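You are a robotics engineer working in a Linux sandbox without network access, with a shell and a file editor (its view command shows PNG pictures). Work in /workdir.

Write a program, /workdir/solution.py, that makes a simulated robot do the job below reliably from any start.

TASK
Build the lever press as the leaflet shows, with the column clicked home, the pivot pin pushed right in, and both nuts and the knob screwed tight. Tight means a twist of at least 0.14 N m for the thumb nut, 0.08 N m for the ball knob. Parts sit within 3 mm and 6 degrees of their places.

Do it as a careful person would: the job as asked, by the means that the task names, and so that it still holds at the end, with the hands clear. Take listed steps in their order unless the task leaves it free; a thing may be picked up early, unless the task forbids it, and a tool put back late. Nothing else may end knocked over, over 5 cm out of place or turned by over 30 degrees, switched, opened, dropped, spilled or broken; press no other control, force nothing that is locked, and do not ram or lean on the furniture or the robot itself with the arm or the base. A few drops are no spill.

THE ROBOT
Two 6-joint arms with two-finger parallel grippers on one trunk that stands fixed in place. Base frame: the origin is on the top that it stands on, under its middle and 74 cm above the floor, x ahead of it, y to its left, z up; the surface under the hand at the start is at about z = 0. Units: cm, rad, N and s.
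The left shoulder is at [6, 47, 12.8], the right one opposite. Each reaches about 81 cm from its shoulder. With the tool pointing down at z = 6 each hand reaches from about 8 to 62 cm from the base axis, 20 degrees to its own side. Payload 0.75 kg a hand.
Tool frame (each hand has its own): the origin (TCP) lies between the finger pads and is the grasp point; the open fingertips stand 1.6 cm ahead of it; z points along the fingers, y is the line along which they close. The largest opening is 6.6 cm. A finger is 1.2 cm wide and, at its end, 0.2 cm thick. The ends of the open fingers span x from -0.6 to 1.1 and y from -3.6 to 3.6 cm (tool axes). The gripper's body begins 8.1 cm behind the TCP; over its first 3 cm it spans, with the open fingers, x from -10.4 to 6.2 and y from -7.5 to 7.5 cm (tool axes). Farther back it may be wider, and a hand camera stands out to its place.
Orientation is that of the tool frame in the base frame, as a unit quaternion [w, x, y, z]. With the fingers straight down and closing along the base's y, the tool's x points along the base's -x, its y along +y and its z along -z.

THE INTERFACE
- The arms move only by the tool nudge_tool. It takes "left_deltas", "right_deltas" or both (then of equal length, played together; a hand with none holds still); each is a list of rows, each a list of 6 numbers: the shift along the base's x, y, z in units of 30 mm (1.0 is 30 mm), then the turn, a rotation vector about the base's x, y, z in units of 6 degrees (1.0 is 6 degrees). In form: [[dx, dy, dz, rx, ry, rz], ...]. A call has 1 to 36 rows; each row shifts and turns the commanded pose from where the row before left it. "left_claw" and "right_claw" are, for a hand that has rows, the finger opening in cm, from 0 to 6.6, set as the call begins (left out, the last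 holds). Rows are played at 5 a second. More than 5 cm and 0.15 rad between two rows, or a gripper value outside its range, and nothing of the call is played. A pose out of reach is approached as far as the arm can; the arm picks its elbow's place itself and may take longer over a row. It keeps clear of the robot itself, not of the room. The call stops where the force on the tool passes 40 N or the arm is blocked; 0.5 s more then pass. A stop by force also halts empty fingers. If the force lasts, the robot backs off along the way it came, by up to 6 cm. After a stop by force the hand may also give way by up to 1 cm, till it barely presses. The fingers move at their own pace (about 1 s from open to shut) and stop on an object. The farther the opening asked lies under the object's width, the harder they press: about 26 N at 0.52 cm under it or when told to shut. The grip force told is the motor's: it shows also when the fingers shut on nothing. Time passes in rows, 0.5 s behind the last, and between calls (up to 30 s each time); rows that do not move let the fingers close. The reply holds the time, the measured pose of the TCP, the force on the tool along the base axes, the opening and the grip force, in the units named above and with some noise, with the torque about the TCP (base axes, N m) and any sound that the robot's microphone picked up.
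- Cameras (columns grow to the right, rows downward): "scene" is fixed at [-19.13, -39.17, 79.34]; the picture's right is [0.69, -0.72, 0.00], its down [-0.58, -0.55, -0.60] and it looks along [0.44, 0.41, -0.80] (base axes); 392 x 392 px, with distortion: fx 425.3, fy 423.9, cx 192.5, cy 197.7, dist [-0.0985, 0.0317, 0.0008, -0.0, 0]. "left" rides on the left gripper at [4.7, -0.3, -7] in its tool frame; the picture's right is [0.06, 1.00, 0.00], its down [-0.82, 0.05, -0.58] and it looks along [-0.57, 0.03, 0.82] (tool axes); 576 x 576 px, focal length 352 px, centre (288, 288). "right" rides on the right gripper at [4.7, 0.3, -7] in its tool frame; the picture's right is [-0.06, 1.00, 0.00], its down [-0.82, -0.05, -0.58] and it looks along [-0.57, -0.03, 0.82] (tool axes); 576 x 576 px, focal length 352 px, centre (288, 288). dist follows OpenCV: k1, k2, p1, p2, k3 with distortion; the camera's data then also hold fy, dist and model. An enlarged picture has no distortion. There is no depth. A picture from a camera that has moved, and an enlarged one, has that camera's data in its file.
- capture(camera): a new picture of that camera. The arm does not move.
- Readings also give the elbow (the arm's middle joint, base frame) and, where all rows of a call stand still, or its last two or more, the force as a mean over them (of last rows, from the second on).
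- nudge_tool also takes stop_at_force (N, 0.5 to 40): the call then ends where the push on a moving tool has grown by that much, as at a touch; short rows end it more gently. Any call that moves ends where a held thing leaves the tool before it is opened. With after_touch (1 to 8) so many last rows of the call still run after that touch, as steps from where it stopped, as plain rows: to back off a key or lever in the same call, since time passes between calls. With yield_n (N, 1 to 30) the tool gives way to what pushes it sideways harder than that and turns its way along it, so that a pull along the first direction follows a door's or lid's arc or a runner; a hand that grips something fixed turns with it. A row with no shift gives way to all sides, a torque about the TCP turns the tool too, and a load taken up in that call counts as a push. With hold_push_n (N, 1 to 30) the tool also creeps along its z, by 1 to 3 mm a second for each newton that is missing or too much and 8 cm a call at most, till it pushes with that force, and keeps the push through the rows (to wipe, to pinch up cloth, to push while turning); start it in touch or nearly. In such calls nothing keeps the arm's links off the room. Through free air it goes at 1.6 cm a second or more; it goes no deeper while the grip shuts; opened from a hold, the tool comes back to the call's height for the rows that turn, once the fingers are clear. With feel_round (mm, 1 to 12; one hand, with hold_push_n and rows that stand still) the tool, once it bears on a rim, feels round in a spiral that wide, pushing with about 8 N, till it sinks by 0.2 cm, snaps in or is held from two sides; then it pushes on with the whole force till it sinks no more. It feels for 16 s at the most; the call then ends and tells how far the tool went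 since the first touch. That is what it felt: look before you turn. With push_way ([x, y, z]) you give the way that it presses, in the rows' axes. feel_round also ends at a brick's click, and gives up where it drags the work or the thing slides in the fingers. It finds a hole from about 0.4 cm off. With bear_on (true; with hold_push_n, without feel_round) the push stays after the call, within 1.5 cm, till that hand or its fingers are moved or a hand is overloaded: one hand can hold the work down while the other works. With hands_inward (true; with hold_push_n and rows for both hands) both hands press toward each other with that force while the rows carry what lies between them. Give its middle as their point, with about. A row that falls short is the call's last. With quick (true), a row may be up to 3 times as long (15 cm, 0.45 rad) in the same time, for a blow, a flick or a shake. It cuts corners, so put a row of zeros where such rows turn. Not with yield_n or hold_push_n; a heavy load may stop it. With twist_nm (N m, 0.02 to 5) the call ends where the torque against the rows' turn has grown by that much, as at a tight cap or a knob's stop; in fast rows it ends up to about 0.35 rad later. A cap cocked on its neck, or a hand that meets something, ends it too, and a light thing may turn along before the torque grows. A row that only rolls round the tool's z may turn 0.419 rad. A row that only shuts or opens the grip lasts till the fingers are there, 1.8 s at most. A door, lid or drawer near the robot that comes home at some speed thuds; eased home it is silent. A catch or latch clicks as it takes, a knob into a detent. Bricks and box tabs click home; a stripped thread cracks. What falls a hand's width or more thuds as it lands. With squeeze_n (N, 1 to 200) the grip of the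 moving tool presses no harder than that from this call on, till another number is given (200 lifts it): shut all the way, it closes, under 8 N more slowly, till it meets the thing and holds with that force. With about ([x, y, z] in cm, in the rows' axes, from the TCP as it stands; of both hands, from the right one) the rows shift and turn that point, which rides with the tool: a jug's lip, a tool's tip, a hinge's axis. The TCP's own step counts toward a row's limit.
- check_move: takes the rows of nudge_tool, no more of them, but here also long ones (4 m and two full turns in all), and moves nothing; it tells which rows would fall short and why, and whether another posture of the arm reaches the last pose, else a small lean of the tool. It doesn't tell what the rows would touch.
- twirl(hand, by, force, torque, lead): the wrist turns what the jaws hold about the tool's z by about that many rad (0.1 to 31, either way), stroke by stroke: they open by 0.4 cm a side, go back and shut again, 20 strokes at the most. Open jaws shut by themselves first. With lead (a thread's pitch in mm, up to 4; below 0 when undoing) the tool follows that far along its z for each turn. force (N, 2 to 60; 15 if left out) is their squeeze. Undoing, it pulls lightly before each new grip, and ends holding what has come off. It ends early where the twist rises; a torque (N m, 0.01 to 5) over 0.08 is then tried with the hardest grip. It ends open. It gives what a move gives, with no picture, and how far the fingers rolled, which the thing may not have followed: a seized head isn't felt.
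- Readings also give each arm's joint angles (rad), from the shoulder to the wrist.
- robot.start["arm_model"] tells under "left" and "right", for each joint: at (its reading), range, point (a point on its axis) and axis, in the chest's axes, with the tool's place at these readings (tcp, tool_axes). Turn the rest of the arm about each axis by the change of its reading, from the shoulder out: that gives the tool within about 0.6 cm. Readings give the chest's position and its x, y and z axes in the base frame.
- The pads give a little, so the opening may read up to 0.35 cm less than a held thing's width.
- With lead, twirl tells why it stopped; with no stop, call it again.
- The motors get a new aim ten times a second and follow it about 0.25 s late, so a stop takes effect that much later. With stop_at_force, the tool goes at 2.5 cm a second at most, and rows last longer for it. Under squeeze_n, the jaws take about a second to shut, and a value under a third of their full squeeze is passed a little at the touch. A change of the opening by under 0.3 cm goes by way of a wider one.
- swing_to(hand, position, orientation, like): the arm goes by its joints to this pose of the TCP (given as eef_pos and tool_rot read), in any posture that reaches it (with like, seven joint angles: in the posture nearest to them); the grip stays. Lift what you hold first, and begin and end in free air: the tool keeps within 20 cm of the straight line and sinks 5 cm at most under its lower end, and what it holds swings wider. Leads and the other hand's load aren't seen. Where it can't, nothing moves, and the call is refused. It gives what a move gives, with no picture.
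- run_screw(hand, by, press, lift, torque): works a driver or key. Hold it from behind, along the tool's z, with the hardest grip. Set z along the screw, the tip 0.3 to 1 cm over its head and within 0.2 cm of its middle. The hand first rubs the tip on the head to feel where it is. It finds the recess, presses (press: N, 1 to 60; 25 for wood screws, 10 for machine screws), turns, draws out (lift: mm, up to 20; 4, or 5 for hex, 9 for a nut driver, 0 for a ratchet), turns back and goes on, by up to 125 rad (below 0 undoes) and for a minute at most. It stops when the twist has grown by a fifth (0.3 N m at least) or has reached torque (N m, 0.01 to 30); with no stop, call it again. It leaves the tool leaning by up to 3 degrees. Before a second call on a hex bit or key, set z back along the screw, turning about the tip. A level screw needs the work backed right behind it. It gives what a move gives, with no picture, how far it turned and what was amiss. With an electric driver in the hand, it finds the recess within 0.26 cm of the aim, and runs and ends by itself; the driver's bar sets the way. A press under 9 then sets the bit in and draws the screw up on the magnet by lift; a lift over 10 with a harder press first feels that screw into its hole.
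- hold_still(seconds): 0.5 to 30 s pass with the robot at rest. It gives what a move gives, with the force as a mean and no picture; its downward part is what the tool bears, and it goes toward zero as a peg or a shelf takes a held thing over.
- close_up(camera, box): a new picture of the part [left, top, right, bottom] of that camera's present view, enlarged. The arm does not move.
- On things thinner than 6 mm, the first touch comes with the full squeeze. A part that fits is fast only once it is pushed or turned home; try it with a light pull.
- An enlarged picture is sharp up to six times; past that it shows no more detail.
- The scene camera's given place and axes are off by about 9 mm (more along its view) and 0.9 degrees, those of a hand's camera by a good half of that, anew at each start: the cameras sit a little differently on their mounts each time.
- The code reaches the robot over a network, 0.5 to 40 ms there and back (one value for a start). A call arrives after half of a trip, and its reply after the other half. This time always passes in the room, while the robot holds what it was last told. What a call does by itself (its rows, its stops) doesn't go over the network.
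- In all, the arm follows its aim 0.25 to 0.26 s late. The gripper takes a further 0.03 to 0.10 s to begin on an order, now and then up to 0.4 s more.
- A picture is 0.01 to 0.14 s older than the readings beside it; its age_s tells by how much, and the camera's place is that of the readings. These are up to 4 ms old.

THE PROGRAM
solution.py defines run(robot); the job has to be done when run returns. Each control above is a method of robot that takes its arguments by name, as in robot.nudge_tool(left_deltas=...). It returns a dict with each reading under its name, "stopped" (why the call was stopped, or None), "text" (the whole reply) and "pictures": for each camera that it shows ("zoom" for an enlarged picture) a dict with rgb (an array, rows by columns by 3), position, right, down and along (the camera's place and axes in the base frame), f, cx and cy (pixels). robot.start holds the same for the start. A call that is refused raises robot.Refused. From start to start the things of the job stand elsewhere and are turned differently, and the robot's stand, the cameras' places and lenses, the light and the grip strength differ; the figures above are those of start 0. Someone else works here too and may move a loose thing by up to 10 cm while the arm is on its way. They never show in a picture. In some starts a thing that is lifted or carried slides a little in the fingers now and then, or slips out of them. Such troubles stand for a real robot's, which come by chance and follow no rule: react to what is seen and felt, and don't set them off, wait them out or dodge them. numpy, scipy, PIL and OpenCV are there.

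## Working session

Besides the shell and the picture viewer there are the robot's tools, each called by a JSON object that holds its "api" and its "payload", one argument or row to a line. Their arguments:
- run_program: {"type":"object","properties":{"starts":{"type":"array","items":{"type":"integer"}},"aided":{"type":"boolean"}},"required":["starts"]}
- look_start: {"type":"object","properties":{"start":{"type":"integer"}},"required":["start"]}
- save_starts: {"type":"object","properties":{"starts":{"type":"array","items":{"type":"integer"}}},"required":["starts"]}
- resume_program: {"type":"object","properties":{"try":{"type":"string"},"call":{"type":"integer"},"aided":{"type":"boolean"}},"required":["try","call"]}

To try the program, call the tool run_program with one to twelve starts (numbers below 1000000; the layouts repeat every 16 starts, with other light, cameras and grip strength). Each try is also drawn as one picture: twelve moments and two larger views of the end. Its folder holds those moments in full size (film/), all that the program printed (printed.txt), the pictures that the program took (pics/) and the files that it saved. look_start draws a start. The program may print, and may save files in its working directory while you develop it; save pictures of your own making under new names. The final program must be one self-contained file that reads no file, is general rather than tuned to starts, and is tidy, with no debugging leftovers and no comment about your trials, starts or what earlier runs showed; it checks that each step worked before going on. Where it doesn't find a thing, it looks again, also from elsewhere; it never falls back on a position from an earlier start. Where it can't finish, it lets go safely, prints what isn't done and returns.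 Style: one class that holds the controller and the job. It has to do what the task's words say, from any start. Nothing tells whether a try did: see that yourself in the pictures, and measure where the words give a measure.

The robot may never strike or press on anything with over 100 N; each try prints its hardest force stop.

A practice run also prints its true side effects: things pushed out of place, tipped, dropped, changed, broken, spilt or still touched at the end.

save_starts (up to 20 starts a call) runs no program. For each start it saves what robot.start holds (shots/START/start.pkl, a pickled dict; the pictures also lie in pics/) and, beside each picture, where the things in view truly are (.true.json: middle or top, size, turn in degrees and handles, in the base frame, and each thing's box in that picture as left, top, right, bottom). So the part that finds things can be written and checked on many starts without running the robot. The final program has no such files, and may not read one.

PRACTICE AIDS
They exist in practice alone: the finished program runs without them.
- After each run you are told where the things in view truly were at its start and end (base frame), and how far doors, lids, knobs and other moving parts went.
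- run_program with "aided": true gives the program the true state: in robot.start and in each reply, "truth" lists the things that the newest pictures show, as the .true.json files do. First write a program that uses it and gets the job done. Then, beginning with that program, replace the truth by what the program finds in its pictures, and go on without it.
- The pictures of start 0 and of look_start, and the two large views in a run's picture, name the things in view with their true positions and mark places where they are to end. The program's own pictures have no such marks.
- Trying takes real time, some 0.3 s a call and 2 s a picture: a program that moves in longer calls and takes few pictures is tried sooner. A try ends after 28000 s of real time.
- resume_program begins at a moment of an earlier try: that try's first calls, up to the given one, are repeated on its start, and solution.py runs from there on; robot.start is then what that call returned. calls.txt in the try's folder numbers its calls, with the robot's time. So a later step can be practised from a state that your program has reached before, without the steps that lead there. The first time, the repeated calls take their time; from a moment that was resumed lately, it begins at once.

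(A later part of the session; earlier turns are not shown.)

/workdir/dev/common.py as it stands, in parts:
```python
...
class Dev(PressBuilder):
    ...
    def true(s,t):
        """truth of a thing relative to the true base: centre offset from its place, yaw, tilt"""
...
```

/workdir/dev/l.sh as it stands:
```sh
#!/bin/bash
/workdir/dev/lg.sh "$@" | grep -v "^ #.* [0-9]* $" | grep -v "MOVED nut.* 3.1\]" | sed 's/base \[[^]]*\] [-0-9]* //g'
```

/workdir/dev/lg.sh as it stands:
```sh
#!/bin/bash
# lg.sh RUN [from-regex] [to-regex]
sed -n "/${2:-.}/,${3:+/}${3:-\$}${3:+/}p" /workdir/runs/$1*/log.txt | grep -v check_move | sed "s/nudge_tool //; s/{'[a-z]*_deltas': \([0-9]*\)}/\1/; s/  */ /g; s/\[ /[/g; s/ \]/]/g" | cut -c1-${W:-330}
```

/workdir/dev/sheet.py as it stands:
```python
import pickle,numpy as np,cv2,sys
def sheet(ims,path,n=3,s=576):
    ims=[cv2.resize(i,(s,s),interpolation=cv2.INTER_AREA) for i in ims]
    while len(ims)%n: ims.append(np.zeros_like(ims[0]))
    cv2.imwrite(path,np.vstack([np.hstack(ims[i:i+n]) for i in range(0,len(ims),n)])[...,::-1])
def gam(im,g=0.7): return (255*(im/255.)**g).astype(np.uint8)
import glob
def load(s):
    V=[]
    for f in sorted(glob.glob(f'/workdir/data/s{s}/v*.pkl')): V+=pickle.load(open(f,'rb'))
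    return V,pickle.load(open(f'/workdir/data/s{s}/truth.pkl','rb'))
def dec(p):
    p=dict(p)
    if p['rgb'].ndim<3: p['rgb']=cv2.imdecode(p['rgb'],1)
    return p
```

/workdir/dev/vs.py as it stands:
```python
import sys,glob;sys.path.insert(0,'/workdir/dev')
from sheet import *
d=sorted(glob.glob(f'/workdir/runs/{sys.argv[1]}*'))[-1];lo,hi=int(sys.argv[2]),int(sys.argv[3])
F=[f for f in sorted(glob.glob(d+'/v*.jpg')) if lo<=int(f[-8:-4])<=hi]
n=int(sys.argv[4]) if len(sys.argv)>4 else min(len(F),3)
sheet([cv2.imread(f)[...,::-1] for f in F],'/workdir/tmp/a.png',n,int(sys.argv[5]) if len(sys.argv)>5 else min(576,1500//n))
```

```bash
cd /workdir; ls runs/053_start16 | grep -v "^v0\|^v1" | head -30; ls tmp | head -80; for s in 29 30; do echo "### $s"; dev/l.sh 053_start$s "===== lever" "CHECKPOINT pin" | grep -v "fit#" | cut -c1-170 | head -80; done
```

```text
calls.txt
ck_bush.pkl
ck_column.pkl
ck_end.pkl
ck_guard.pkl
ck_head.pkl
ck_knob.pkl
ck_lever.pkl
ck_nest.pkl
ck_nut.pkl
ck_pin.pkl
ck_plate.pkl
ck_ram.pkl
ck_spring.pkl
ck_survey.pkl
film
film.png
log.txt
looks.pkl
pics
printed.txt
solution.py
start.pkl
a.png
a0.1.png
a1.3.png
all.png
all.py
b.png
e1.py
e2.py
e3.py
e4.py
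e5.py
k.py
k2.py
lays.py
leaf.png
log.txt
m0.png
m1.png
m10.png
m11.png
m12.png
m13.png
m14.png
m15.png
m2.png
m3.png
m4.png
m5.png
m6.png
m7.png
m8.png
m9.png
o.txt
o1
o1.txt
o2
o2.txt
par0.json
src_050
t.py
t1.py
### 29
 ===== lever right 5.8 (0, -8) False False
 took [0.03 0.04 0.06] 1.17
 settled [0.02 0.03 2.31] TRUE [0.65 0.03 2.1] yaw 1 tilt 6 z [18.3, 22.7] 0
 entered [-0.05 -0.04 1.77] TRUE [0.57 0.15 1.6] yaw 1 tilt 5 z [17.8, 22.2] 0
 entered [-0.01 -0.06 1.65] TRUE [0.57 0.15 1.5] yaw 1 tilt 5 z [17.7, 22.1] 0
 entered [-0.02 -0.06 1.66] TRUE [0.57 0.15 1.5] yaw 1 tilt 5 z [17.7, 22.1] 0
 left [-0.03 -0.02 0.01] TRUE [0.57 0.15 -0.] yaw 1 tilt 5 z [16.2, 20.6] 0
 hook [0.09 0.09 0.32 -0.01 0.05 0.01] TRUE [0.18 0.24 -0.] yaw 1 tilt 5 z [16.3, 20.5] 0
 hook [0.01 0.11 0.35 -0.01 0.05 0.01] TRUE [0.09 0.26 0.1] yaw 1 tilt 4 z [16.4, 20.5] 0
 #836 r t=1084 4 [17.72 0.06 19.11] F [-0.3 -5.9 -6.4] w 1.17 33 stopped in row 4 (right hand): the force on the tool passed its limit at 40 N (the readings are from afte
 hook [0.04 0.11 0.36 -0.01 0.04 0.01] TRUE [0.09 0.26 0.1] yaw 2 tilt 4 z [16.5, 20.5] 0
 gap [0.3 0.27] TRUE [0.48 0.17 -0.1] yaw 2 tilt 5 z [16.1, 20.5] 0
 SETBACK the lever is not home
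 ===== lever right 5.4 (0, -8) False False
 took [-0.04 -0.02 0.15] 1.15
 settled [-0.02 0.02 2.31] TRUE [0.67 0.13 2.1] yaw 1 tilt 6 z [18.3, 22.8] 0
 entered [-0.07 -0.01 1.31] TRUE [0.67 0.13 1.2] yaw 1 tilt 6 z [17.4, 21.8] 0
 entered [-0.07 -0.01 1.31] TRUE [0.67 0.13 1.2] yaw 1 tilt 6 z [17.4, 21.8] 0
 entered [-0.08 -0.01 1.29] TRUE [0.67 0.13 1.2] yaw 1 tilt 6 z [17.4, 21.8] 0
 left [-0.06 0.01 -0.13] TRUE [0.67 0.13 -0.1] yaw 1 tilt 5 z [16.1, 20.5] 0
 hook [0.07 0.08 0.23 -0.01 0.05 0.01] TRUE [0.18 0.24 -0.] yaw 1 tilt 5 z [16.2, 20.5] 0
 hook [-0.04 0.11 0.31 -0.01 0.04 0.01] TRUE [-0.01 0.28 0.1] yaw 1 tilt 4 z [16.4, 20.6] 0
 hook [-0.68 0.05 0.38 -0.01 0.04 0.01] TRUE [-0.66 0.13 0.2] yaw 1 tilt 5 z [16.5, 20.7] 0
 gap [0.78 0.75] TRUE [-0.47 0.08 -0.] yaw 1 tilt 8 z [15.9, 20.9] 0
 SETBACK the lever is not home
 ===== lever right 5.9 (0, -8) False False
 took [-0.09 0. 0.01] 1.13
 settled [-0.01 0.05 2.23] TRUE [0.77 0.1 2.1] yaw 1 tilt 6 z [18.2, 22.8] 0
 entered [-0.1 -0.01 1.78] TRUE [0.69 0.22 1.7] yaw 1 tilt 6 z [17.9, 22.3] 0
 entered [0.02 -0.07 1.67] TRUE [0.55 0.05 1.5] yaw 0 tilt 6 z [17.7, 22.2] 0
 entered [0.01 -0.04 1.74] TRUE [0.55 0.05 1.5] yaw 0 tilt 6 z [17.7, 22.2] 0
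 settled [-0.03 0.01 2.33] TRUE [0.67 0.13 2.1] yaw 1 tilt 5 z [18.3, 22.7] 0
 entered [-0.08 -0.02 1.79] TRUE [0.67 0.13 1.6] yaw 1 tilt 5 z [17.9, 22.2] 0
 entered [0.06 -0.18 1.69] TRUE [0.45 0.07 1.5] yaw 0 tilt 5 z [17.7, 22.1] 0
 entered [0.05 -0.15 1.52] TRUE [0.45 0.07 1.4] yaw 0 tilt 5 z [17.6, 22.0] 0
 left [0.05 0.06 -0.13] TRUE [0.75 0.01 -0.2] yaw 1 tilt 6 z [16.0, 20.5] 0
 hook [-0.04 -0.04 0.32 -0.01 0.05 0.] TRUE [0.04 0.07 -0.] yaw 1 tilt 5 z [16.3, 20.6] 0
 hook [-0.12 0.02 0.42 -0.01 0.04 0.] TRUE [-0.06 0.09 0.2] yaw 1 tilt 5 z [16.5, 20.7] 0
 hook [-0.89 -0.05 0.43 -0.01 0.05 -0.] TRUE [-0.78 0.05 0.2] yaw 0 tilt 5 z [16.4, 20.8] 0
 gap [0.53 0.45] TRUE [-0.69 0.03 -0.] yaw 0 tilt 9 z [15.9, 21.0] 0
 SETBACK the lever is not home
 ===== lever right 7.0 (0, -8) False False
 took [-0.11 -0.08 -0.05] 1.17
 settled [-0. -0.01 2.3] TRUE [0.48 0.17 2.2] yaw 1 tilt 6 z [18.3, 22.8] 0
 entered [0.01 0.11 1.2] TRUE [0.67 0.13 1.1] yaw 1 tilt 6 z [17.2, 21.7] 0
 entered [0.01 0.11 1.2] TRUE [0.67 0.13 1.1] yaw 1 tilt 6 z [17.2, 21.7] 0
 entered [0.01 0.12 1.23] TRUE [0.67 0.13 1.1] yaw 1 tilt 6 z [17.2, 21.7] 0
 left [-0.04 0.05 -0.13] TRUE [0.57 0.15 -0.1] yaw 1 tilt 5 z [16.1, 20.5] 0
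 hook [0.23 0.03 0.24 -0.01 0.05 0.01] TRUE [0.16 0.14 -0.] yaw 1 tilt 5 z [16.3, 20.5] 0
 hook [0.14 0.09 0.3 -0.01 0.04 0.01] TRUE [-0.01 0.28 0.1] yaw 1 tilt 4 z [16.5, 20.5] 0
 gap [0.34 0.34] TRUE [0.48 0.17 -0.1] yaw 2 tilt 5 z [16.1, 20.5] 0
 SETBACK the lever is not home
 ===== lever left 7.1 (0, 0) [0. 0. 1. 32. -1.3 -0.] False
 took [0.01 -0.04 -0.03] 1.15
 ===== lever right 2.8 (0, 0) False False
 took [-0.16 0.01 -0.16] 1.14
 settled [0.02 0. 2.37] TRUE [0.55 0.05 2.2] yaw 1 tilt 5 z [18.4, 22.8] 0
 entered [-0. 0.02 1.28] TRUE [0.57 0.15 1.1] yaw 1 tilt 5 z [17.3, 21.7] 0
 entered [-0. 0.02 1.28] TRUE [0.57 0.15 1.1] yaw 1 tilt 5 z [17.3, 21.7] 0
 entered [-0.01 0.04 1.35] TRUE [0.57 0.15 1.1] yaw 1 tilt 5 z [17.3, 21.7] 0
 left [-0.06 -0.03 0.02] TRUE [0.57 0.15 -0.] yaw 1 tilt 5 z [16.2, 20.5] 0
 hook [0.13 0.11 0.31 -0.01 0.05 0.01] TRUE [0.09 0.26 -0.] yaw 1 tilt 4 z [16.3, 20.4] 0
 #1060 r t=1372 4 [17.68 0.16 18.9] F [-0.9 -4.9 -3.7] w 1.14 33 stopped in row 4 (right hand): the force on the tool passed its limit at 40 N (the readings are from afte
 hook [0.07 0.12 0.35 -0.01 0.04 0.01] TRUE [-0.01 0.28 0.1] yaw 1 tilt 3 z [16.5, 20.4] 0
 gap [0.04] TRUE [0.16 0.14 -0.1] yaw 2 tilt 1 z [16.5, 20.0] 0
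CHECKPOINT lever real 1201 cpu 101 1068
 ===== pin right 2.5 (0, 16) False False
 took [-0.11 -0.1 -0.11] 1.89
 SLIP pin #1089 [-0.79 0.1 -0.04] tool [33. -12. 15.] at [32.1, -10.9, 13.8] tilt 98 w 1.83
 settled [3.4 0.82 0.01] TRUE [0.17 -3.45 0.] yaw 0 tilt 89 z [16.9, 19.0] 0
 entered [2.31 0.51 0.05] TRUE [0.13 -2.32 0.] yaw 0 tilt 89 z [16.9, 19.1] 0
 entered [2.31 0.51 0.05] TRUE [0.13 -2.32 0.] yaw 0 tilt 89 z [16.9, 19.1] 0
 entered [2.31 0.51 0.13] TRUE [0.13 -2.32 0.] yaw 0 tilt 89 z [16.9, 19.1] 0
 push [1.37 1.36 1.35] TRUE [0.16 -1.3 0.] yaw 0 tilt 88 z [16.9, 19.1] 0
 push [0.37 0.68 0.75] TRUE [0.1 -0.67 0.] yaw 0 tilt 88 z [16.9, 19.1] 0
 push [-0.5 0.28 0.88] TRUE [0.09 -0.25 0.1] yaw -1 tilt 87 z [16.9, 19.2] 0
 push [0.48 0.17 0.31] TRUE [0.11 -0.16 0.1] yaw 0 tilt 88 z [17.0, 19.2] 0
 push [-0.5 0.09 0.69] TRUE [0.04 -0.04 0.1] yaw -1 tilt 87 z [16.9, 19.2] 0
 push [0.29 0. 0.6] TRUE [0.16 0.04 0.1] yaw 0 tilt 88 z [17.0, 19.2] 0
 push [-0.5 -0.01 0.59] TRUE [0.06 0.06 0.1] yaw -1 tilt 88 z [16.9, 19.2] 0
### 30
 ===== lever right 5.9 (0, 0) [0. 0. 1. 28.28 -0.85 -0.] False
 took [-0.11 -0.08 -0.35] 1.12
 SLIP lever #762 [1.97 0.94 0.42] tool [31. -3. 5.] at [31.2, -2.2, 4.2] tilt 4 w 1.12
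 SLID TRUE [-4.99 15.04 -14.2] yaw 81 tilt 4 z [2.2, 6.2] 0
 ===== lever left 3.1 (0, -8) False False
 took [-0.34 0.09 -0.25] 1.17
 SLIP lever #788 [-0.7 -0.99 0.17] tool [20. -1. 23.] at [18.5, -1.8, 22.2] tilt 6 w 1.17
 settled [-0.02 0.02 2.39] TRUE [0.93 -0.04 2.1] yaw 0 tilt 7 z [18.1, 22.9] 0
 entered [-0.01 -0.02 1.19] TRUE [1.02 -0.01 1.] yaw 0 tilt 7 z [17.0, 21.7] 0
 entered [-0.01 -0.02 1.19] TRUE [1.02 -0.01 1.] yaw 0 tilt 7 z [17.0, 21.7] 0
 entered [-0.02 -0.03 1.26] TRUE [1.02 -0.01 1.] yaw 0 tilt 7 z [17.0, 21.7] 0
 left [-0.05 -0.03 -0.05] TRUE [1.02 -0.01 -0.2] yaw 0 tilt 6 z [16.0, 20.5] 0
 hook [0.01 -0.05 0.33 0.01 0.06 0.] TRUE [0.43 -0.12 -0.1] yaw 0 tilt 6 z [16.1, 20.5] 0
 hook [-0.17 -0.05 0.35 0.01 0.05 -0.] TRUE [0.2 -0.09 -0.] yaw 0 tilt 5 z [16.2, 20.5] 0
 hook [-0.28 -0.14 0.39 0.01 0.04 -0.01] TRUE [0.05 -0.26 0.1] yaw -1 tilt 4 z [16.4, 20.5] 0
 gap [0.25 0.27] TRUE [0.52 -0.08 -0.1] yaw -1 tilt 5 z [16.1, 20.5] 0
 SETBACK the lever is not home
 ===== lever left 5.5 (0, -8) False False
 took [0.01 0.09 0.04] 1.13
 settled [-0.05 -0.01 2.28] TRUE [0.52 -0.08 2.2] yaw 1 tilt 5 z [18.5, 22.8] 0
 entered [-0.02 0. 1.46] TRUE [0.52 -0.08 1.4] yaw 0 tilt 5 z [17.7, 21.9] 0
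 entered [-0.02 0. 1.46] TRUE [0.52 -0.08 1.4] yaw 0 tilt 5 z [17.7, 21.9] 0
 entered [-0.02 0.01 1.4] TRUE [0.52 -0.08 1.4] yaw 0 tilt 5 z [17.7, 21.9] 0
 left [-0.01 0.09 0.23] TRUE [0.52 -0.08 0.3] yaw 0 tilt 5 z [16.5, 20.9] 0
 wiggled [0.03 0.15 0.13] TRUE [0.43 -0.12 0.2] yaw 0 tilt 6 z [16.4, 20.9] 0
 left [0.03 0.04 -0.01] TRUE [0.52 -0.08 0.1] yaw 0 tilt 5 z [16.2, 20.7] 0
 hook [0.16 -0.09 0.31 0.01 0.05 -0.01] TRUE [0.05 -0.26 0.1] yaw -1 tilt 3 z [16.5, 20.4] 0
 hook [0.13 -0.12 0.32 0.01 0.04 -0.01] TRUE [0.05 -0.26 0.1] yaw -1 tilt 3 z [16.6, 20.4] 0
 gap [0.02] TRUE [0.24 -0.19 -0.1] yaw -1 tilt 1 z [16.5, 20.0] 0
CHECKPOINT lever real 1043 cpu 115 854
 CHECK right hand would fall short: row 6, 7, 8, 9 (row 6: the arm would meet the robot's body; short by 3.2 cm and 0.0 rad; no clear posture reach
 CHECK right hand would fall short: row 7, 8, 9, 10 (row 7: the arm would meet the robot's body; short by 3.2 cm and 0.0 rad; no clear posture reac
 ===== pin right 8.0 (1, 30) [0. 0. 1. 35.65 -0. 0.87] False
 took [0.02 0.02 -0.04] 4.77
 SLIP pin #883 [1.17 -1.05 0.78] tool [35. -1. 4.] at [34.2, 0.7, 3.5] tilt 90 w 4.77
 ===== pin left 3.1 (0, 8) False False
 took [-0.09 -0.05 -0.17] 1.88
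 SLIP pin #909 [1.6 0.75 0.07] tool [10. 5. 25.] at [9.9, 4.6, 24.4] tilt 93 w 1.88
 settled [-3.18 1.27 -0.01] TRUE [0.16 -3.48 -0.1] yaw 0 tilt 89 z [17.0, 18.9] 0
 entered [-2.24 0.85 0.06] TRUE [0.23 -2.5 0.] yaw 0 tilt 89 z [17.0, 18.9] 0
 entered [-2.24 0.85 0.06] TRUE [0.23 -2.5 0.] yaw 0 tilt 89 z [17.0, 18.9] 0
 entered [-2.25 0.86 0.12] TRUE [0.23 -2.5 0.] yaw 0 tilt 89 z [17.0, 18.9] 0
 push [1.42 1.41 1.48] TRUE [0.17 -1.46 0.] yaw 0 tilt 88 z [17.0, 18.9] 0
 push [0.42 0.65 0.75] TRUE [0.21 -0.69 0.] yaw 0 tilt 88 z [17.0, 19.0] 0
 push [-0.5 -0.07 0.09] TRUE [0.19 -0.06 0.] yaw 0 tilt 88 z [17.0, 19.0] 0
 push [-0.75 -0.13 0.06] TRUE [0.16 0.03 0.] yaw 0 tilt 87 z [17.0, 19.0] 0
 gap [0.06] TRUE [0.16 0.03 0.] yaw 0 tilt 91 z [17.1, 18.9] 0
CHECKPOINT pin real 1109 cpu 118 933
```

View /workdir/tmp/leaf.png

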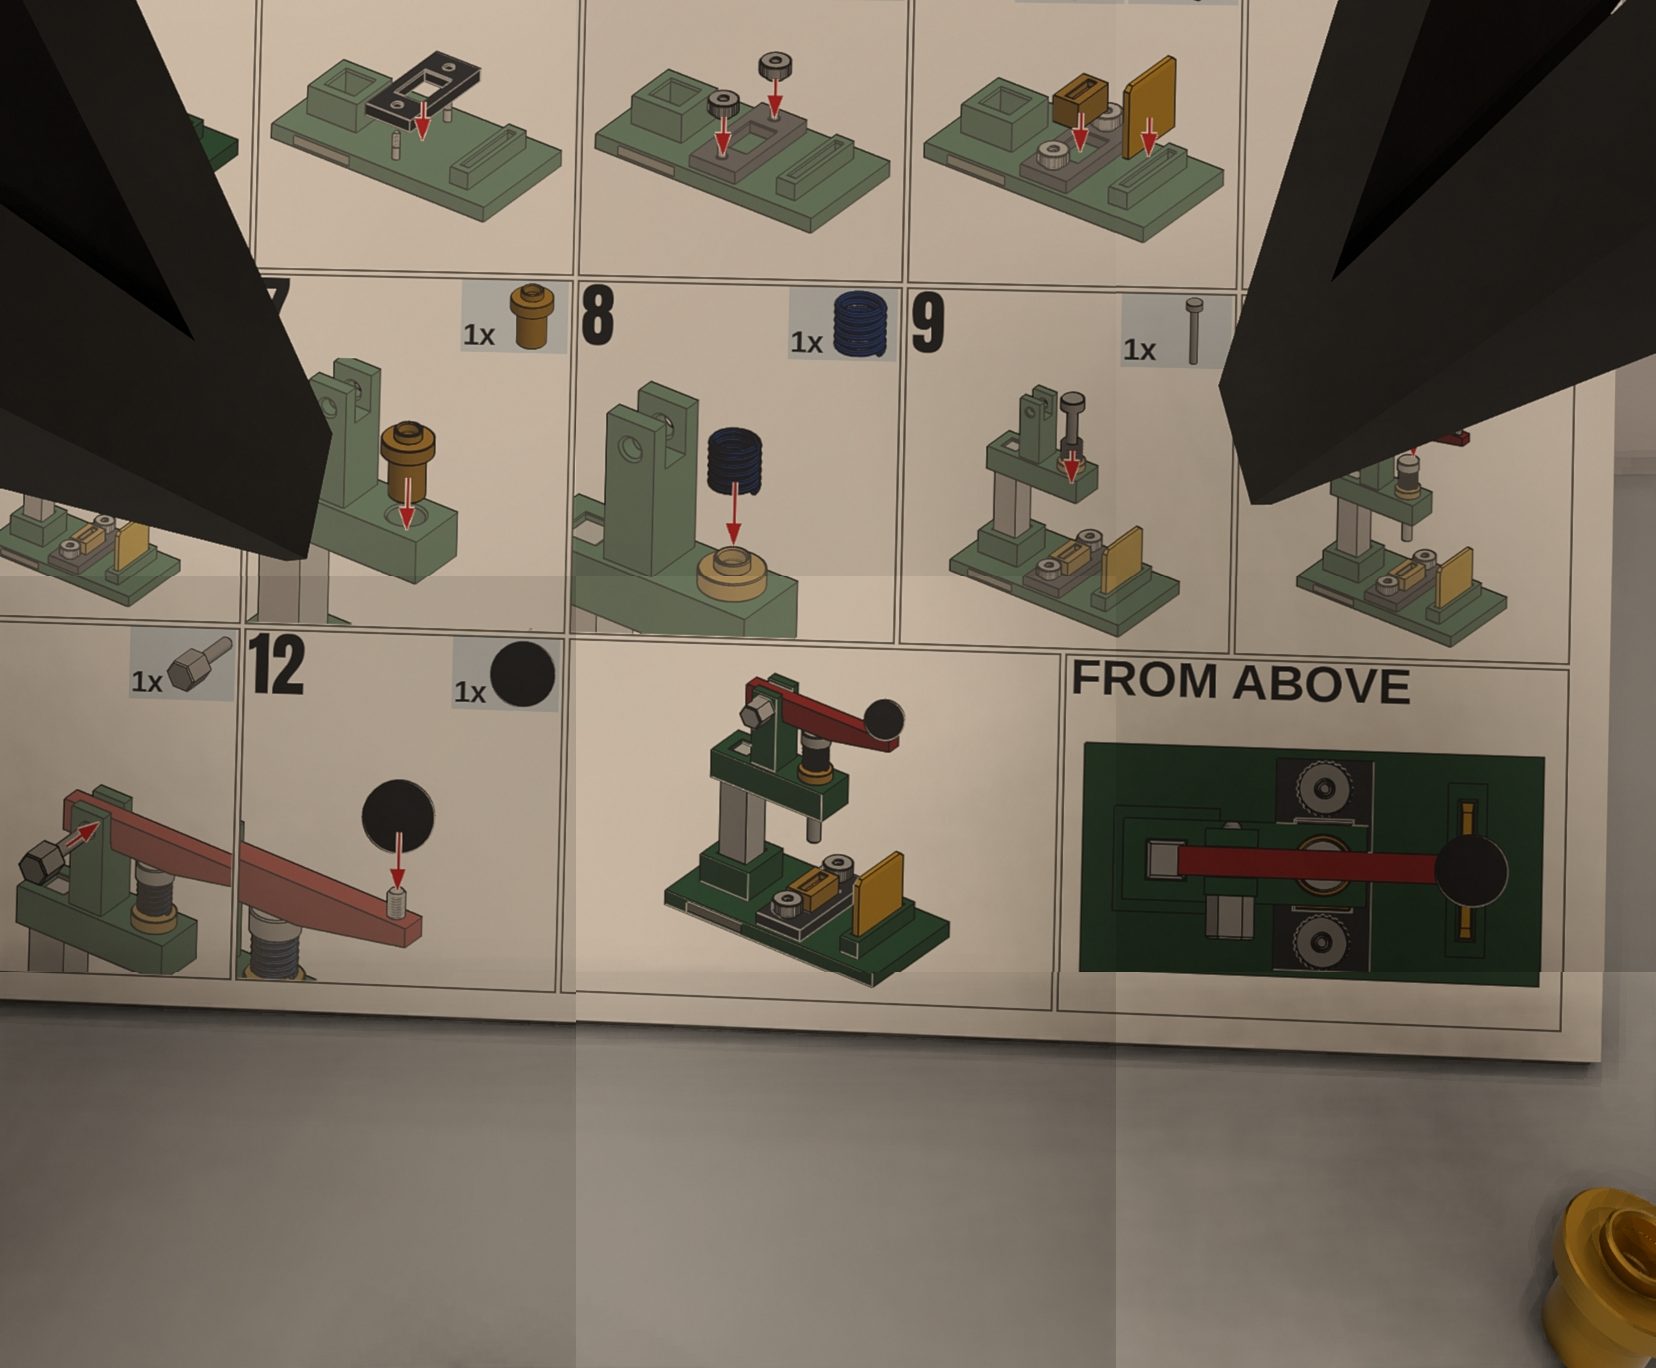

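```bash
cd /workdir; python3 dev/vs.py 053_start16 966 1034 4 380; ls runs/053_start16/v09[6-9]* runs/053_start16/v10[0-3]*
```

```text
runs/053_start16/v0962.jpg
runs/053_start16/v0966.jpg
runs/053_start16/v0969.jpg
runs/053_start16/v0973.jpg
runs/053_start16/v0984.jpg
runs/053_start16/v0987.jpg
runs/053_start16/v1000.jpg
runs/053_start16/v1003.jpg
runs/053_start16/v1007.jpg
runs/053_start16/v1010.jpg
runs/053_start16/v1013.jpg
runs/053_start16/v1016.jpg
runs/053_start16/v1024.jpg
runs/053_start16/v1034.jpg
```

View /workdir/tmp/a.png

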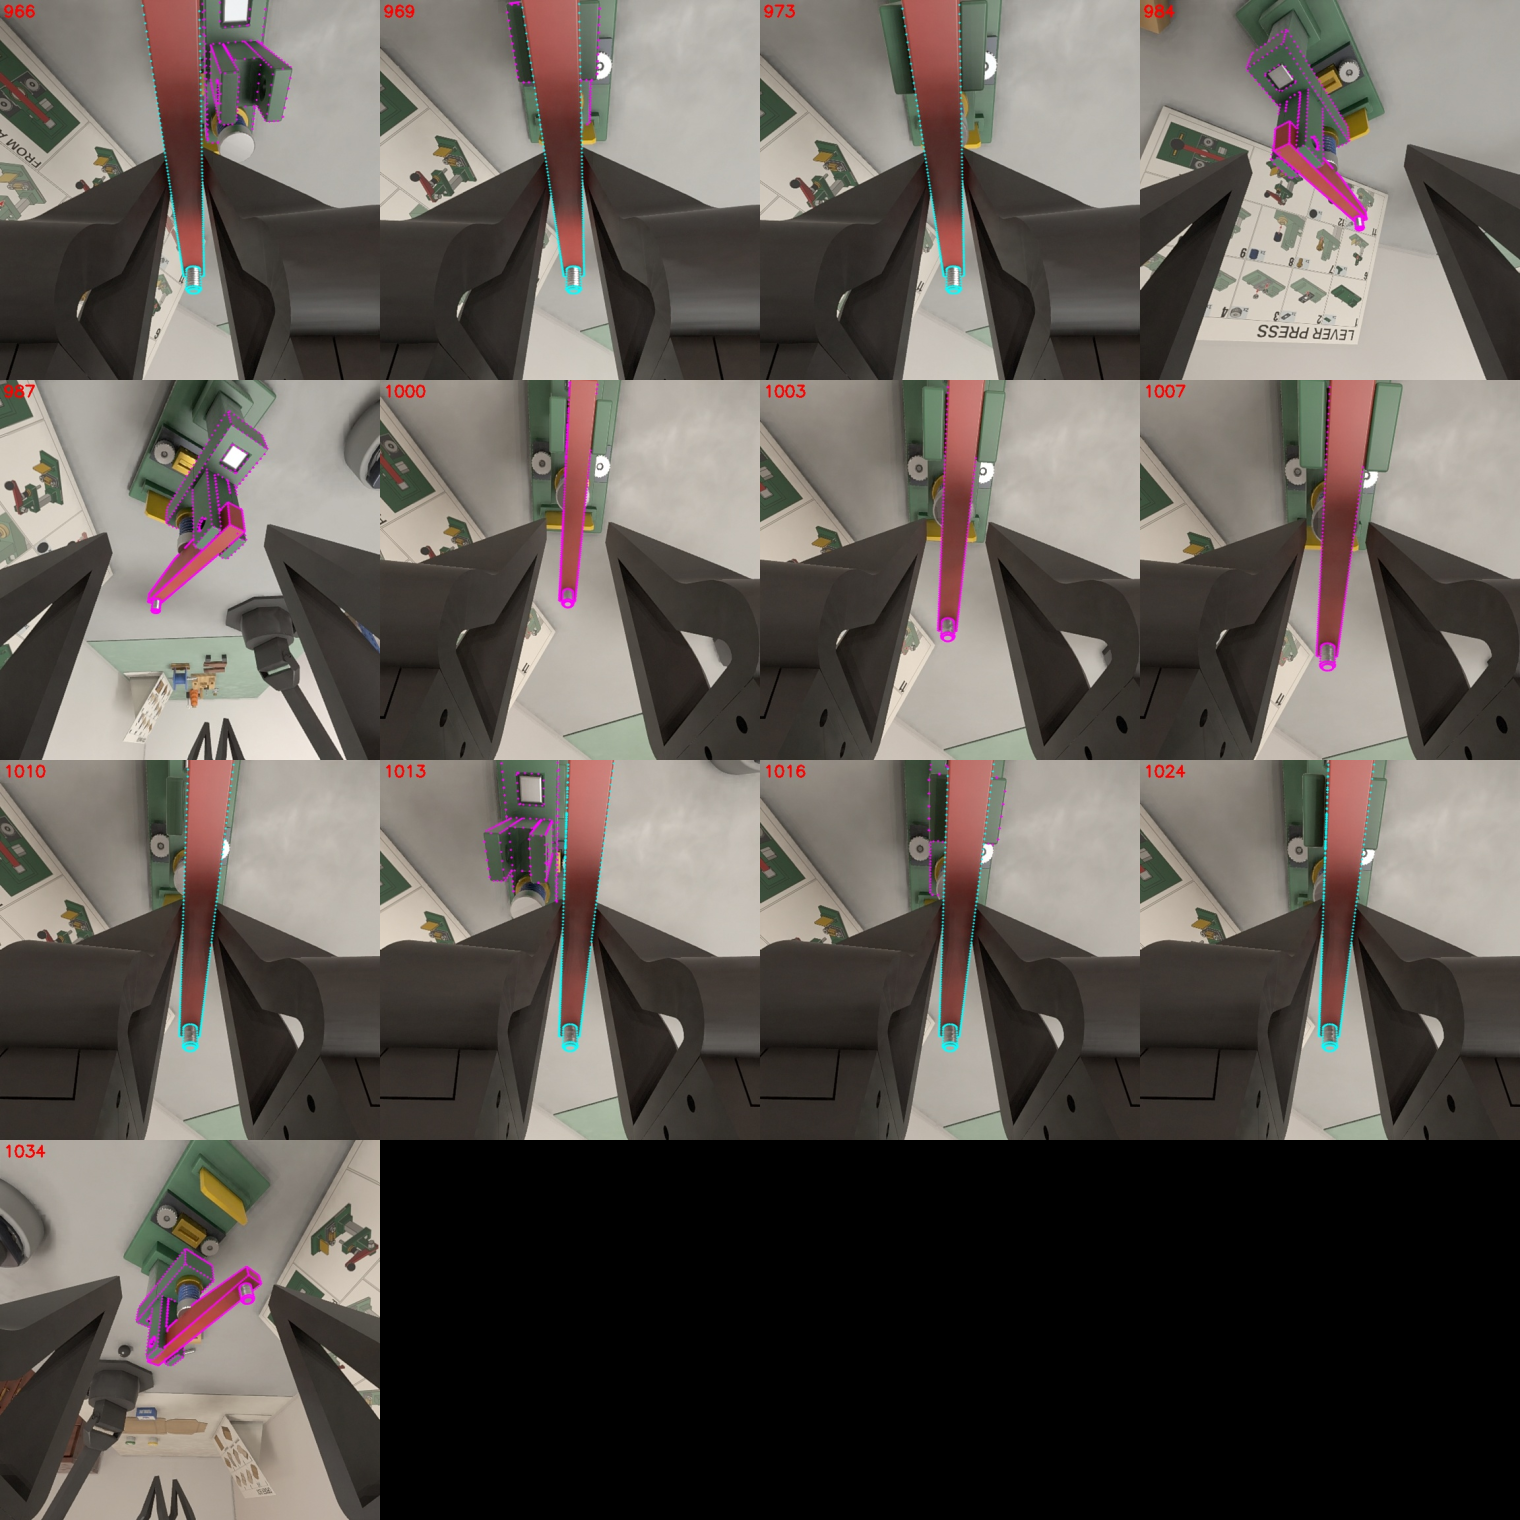

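```bash
cd /workdir; dev/l.sh 053_start29 "===== pin" | head -60 | cut -c1-200; python3 - <<'E'
import json,glob
for f in glob.glob('/workdir/shots/0/pics/*scene*.true.json'):
    d=json.load(open(f))
    for t in (d if isinstance(d,list) else d.get('things',d)): print(t['name'],t.get('size'),t.get('foot_top_z'))
E
python3 dev/vs.py 053_start29 1095 1125 4 380
```

```text
 ===== pin right 2.5 (0, 16) False False
 fit#1079 pin 0.68 len 18 [-0.01 0.11 0.02] [0.02 -0.04 0.27]
 fit#1082 pin 0.72 len 20 [-0.01 0.05 -0.] [0.12 0.02 0.11]
 fit#1084 pin 0.72 len 19 [-0. 0.03 0.02] [0.12 -0.08 -0.1]
 took [-0.11 -0.1 -0.11] 1.89
 fit#1087 pin held 0.70 len 16 [0.01 -0.09 0.07] [0.51 -0.23 -0.29]
 SLIP pin #1089 [-0.79 0.1 -0.04] tool [33. -12. 15.] at [32.1, -10.9, 13.8] tilt 98 w 1.83
 fit#1091 pin held 0.72 len 16 [-0. -0. -0.09] [-0.96 0.29 0.14]
 fit#1091 head 0.75 len 35 [-0.05 -0.11 0.12] [0.08 1.03 -0.08]
 fit#1094 pin held 0.74 len 16 [-0. -0.01 0.01] [-0.25 0.02 -0.01]
 fit#1094 head 0.78 len 28 [-0.03 0.02 0.] [-0.03 0.33 0.04]
 settled [3.4 0.82 0.01] TRUE [0.17 -3.45 0.] yaw 0 tilt 89 z [16.9, 19.0] 0
 entered [2.31 0.51 0.05] TRUE [0.13 -2.32 0.] yaw 0 tilt 89 z [16.9, 19.1] 0
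 entered [2.31 0.51 0.05] TRUE [0.13 -2.32 0.] yaw 0 tilt 89 z [16.9, 19.1] 0
 fit#1100 pin held 0.72 len 13 [0. -0. 0.05] [0.57 -0.05 0.09]
 entered [2.31 0.51 0.13] TRUE [0.13 -2.32 0.] yaw 0 tilt 89 z [16.9, 19.1] 0
 fit#1102 head 0.76 len 16 [0.09 0.07 0.] [0.08 -0.05 -0.65]
 fit#1102 pin held 0.64 len 11 [0.06 0.02 -0.14] [-0.69 1.16 2.27]
 push [1.37 1.36 1.35] TRUE [0.16 -1.3 0.] yaw 0 tilt 88 z [16.9, 19.1] 0
 fit#1104 head 0.58 len 14 [-0.14 -0. 0.08] [-0.43 0.43 0.3]
 fit#1104 pin held 0.64 len 12 [0.13 0.02 -0.11] [-0.71 -0.06 0.33]
 push [0.37 0.68 0.75] TRUE [0.1 -0.67 0.] yaw 0 tilt 88 z [16.9, 19.1] 0
 fit#1106 head 0.37 len 15 [-0.08 -0.07 0.07] [-1.08 0.48 0.32]
 push [-0.5 0.28 0.88] TRUE [0.09 -0.25 0.1] yaw -1 tilt 87 z [16.9, 19.2] 0
 fit#1108 head 0.43 len 16 [-0.05 -0.07 0.1] [-1.05 0.86 0.32]
 fit#1108 pin held 0.65 len 11 [0.1 0.02 -0.11] [-1.04 1.6 0.08]
 push [0.48 0.17 0.31] TRUE [0.11 -0.16 0.1] yaw 0 tilt 88 z [17.0, 19.2] 0
 fit#1110 head 0.35 len 15 [-0.09 -0.09 0.08] [-1.17 0.31 0.01]
 push [-0.5 0.09 0.69] TRUE [0.04 -0.04 0.1] yaw -1 tilt 87 z [16.9, 19.2] 0
 fit#1112 head 0.37 len 17 [-0.07 -0.08 0.1] [-1.01 0.72 -0.04]
 push [0.29 0. 0.6] TRUE [0.16 0.04 0.1] yaw 0 tilt 88 z [17.0, 19.2] 0
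 fit#1114 head 0.34 len 16 [-0.08 -0.11 0.1] [-1.13 0.59 0.06]
 push [-0.5 -0.01 0.59] TRUE [0.06 0.06 0.1] yaw -1 tilt 88 z [16.9, 19.2] 0
 fit#1116 head 0.40 len 17 [-0.08 -0.05 0.11] [-1. 0.84 -0.05]
 fit#1116 pin held 0.64 len 11 [0.1 0.02 -0.11] [-1.15 1.6 0.48]
 push [0.19 -0.08 0.08] TRUE [0.18 0.14 0.1] yaw 0 tilt 88 z [16.9, 19.2] 0
 fit#1118 head 0.35 len 16 [-0.07 -0.11 0.1] [-1.14 0.54 0.14]
 push [-0.5 -0.07 0.53] TRUE [0.08 0.16 0.1] yaw -1 tilt 87 z [16.9, 19.2] 0
 fit#1120 head 0.40 len 17 [-0.06 -0.09 0.12] [-1.08 0.7 0.05]
 fit#1120 pin held 0.64 len 10 [0.11 0.02 -0.13] [-1.17 0.67 0.56]
 push [0.13 -0.1 0.06] TRUE [0.08 0.16 0.1] yaw 0 tilt 88 z [16.9, 19.2] 0
 fit#1122 head 0.35 len 16 [-0.07 -0.09 0.1] [-1.18 0.5 0.04]
 push [-0.5 -0.1 0.5] TRUE [0.08 0.16 0.1] yaw 0 tilt 87 z [16.9, 19.2] 0
 SETBACK the pin sticks
 MOVED head #1127..1128 [18.2 -2.4 14.8] 103.0 -> [20.1 -1.9 15.2] 104.0 tilt 8 tools [22. 38. 27.] [20. -3. 19.]
 MOVED bush #1127..1128 [17.5 0.7 12.2] -156.0 -> [19. 1.1 12.6] -156.0 tilt 8 tools [22. 38. 27.] [20. -3. 19.]
 MOVED spring #1127..1128 [17.4 0.7 14.7] -70.0 -> [19.3 1.2 15.] -70.0 tilt 8 tools [22. 38. 27.] [20. -3. 19.]
 MOVED ram #1127..1128 [17.5 0.7 12.] -16.0 -> [19. 1.1 12.4] -16.0 tilt 8 tools [22. 38. 27.] [20. -3. 19.]
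 MOVED guard #1127..1128 [16.2 6.5 4.4] -77.0 -> [16.8 6.7 4.9] -77.0 tilt 7 tools [22. 38. 27.] [20. -3. 19.]
 MOVED lever #1127..1128 [17.1 1.2 18.4] 105.0 -> [19.6 1.9 18.7] 105.0 tilt 8 tools [22. 38. 27.] [20. -3. 19.]
 MOVED column #1127..1128 [19. -5.6 7.] -77.0 -> [19.9 -5.4 7.5] -77.0 tilt 7 tools [22. 38. 27.] [20. -3. 19.]
 MOVED base #1133..1134 [17.9 0.3 2.4] 103.0 -> [19.2 0.1 1.9] 111.0 tilt 0 tools [22. 38. 27.] [23. -2. 19.]
 MOVED plate #1133..1134 [17.8 0.8 2.4] 103.0 -> [19. 0.6 1.9] 111.0 tilt 0 tools [22. 38. 27.] [23. -2. 19.]
 MOVED nest #1133..1134 [17.9 0.8 3.1] -78.0 -> [19. 0.6 2.6] -69.0 tilt 0 tools [22. 38. 27.] [23. -2. 19.]
 MOVED head #1133..1134 [20.1 -1.9 15.2] 104.0 -> [20.7 -1.9 16.7] 108.0 tilt 8 tools [22. 38. 27.] [23. -2. 19.]
 MOVED bush #1133..1134 [19. 1.1 12.6] -156.0 -> [19.8 0.8 13.7] -152.0 tilt 8 tools [22. 38. 27.] [23. -2. 19.]
 MOVED spring #1133..1134 [19.3 1.2 15.] -70.0 -> [19.7 1.1 16.1] -66.0 tilt 8 tools [22. 38. 27.] [23. -2. 19.]
 MOVED ram #1133..1134 [19. 1.1 12.4] -16.0 -> [19.8 0.8 13.4] -12.0 tilt 8 tools [22. 38. 27.] [23. -2. 19.]
 MOVED guard #1133..1134 [16.8 6.7 4.9] -77.0 -> [16.9 6.1 4.4] -69.0 tilt 0 tools [22. 38. 27.] [23. -2. 19.]
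 MOVED lever #1133..1134 [19.6 1.9 18.7] 105.0 -> [19.4 2.1 19.7] 108.0 tilt 8 tools [22. 38. 27.] [23. -2. 19.]
press base [19.0, 9.6, 3.8] [0.0, 3.8]
die plate [4.0, 8.8, 1.0] [0.0, 1.0]
brass nest [2.2, 3.6, 2.3] [0.0, 2.3]
press head [10.1, 3.4, 8.8] [0.0, 8.8]
guide bush [2.5, 2.6, 3.7] [0.0, 3.7]
return spring [1.9, 2.0, 2.2] [0.0, 2.2]
steel ram [2.2, 2.2, 9.6] [0.4, 10.0]
finger guard [0.5, 5.6, 6.0] [0.4, 6.4]
red lever [13.0, 1.2, 3.2] [0.0, 3.2]
pivot pin [2.0, 1.7, 4.9] [0.0, 1.7]
thumb nut [2.2, 2.3, 1.4] [0.0, 1.4]
thumb nut [2.2, 2.3, 1.4] [0.0, 1.4]
square column [2.4, 2.4, 11.2] [0.0, 11.3]
ball knob [2.9, 3.0, 2.7] [0.0, 2.7]
wooden holder [9.6, 7.2, 3.0] [0.0, 3.0]
leaflet [42.0, 19.3, 26.5] [0.0, 26.5]
```

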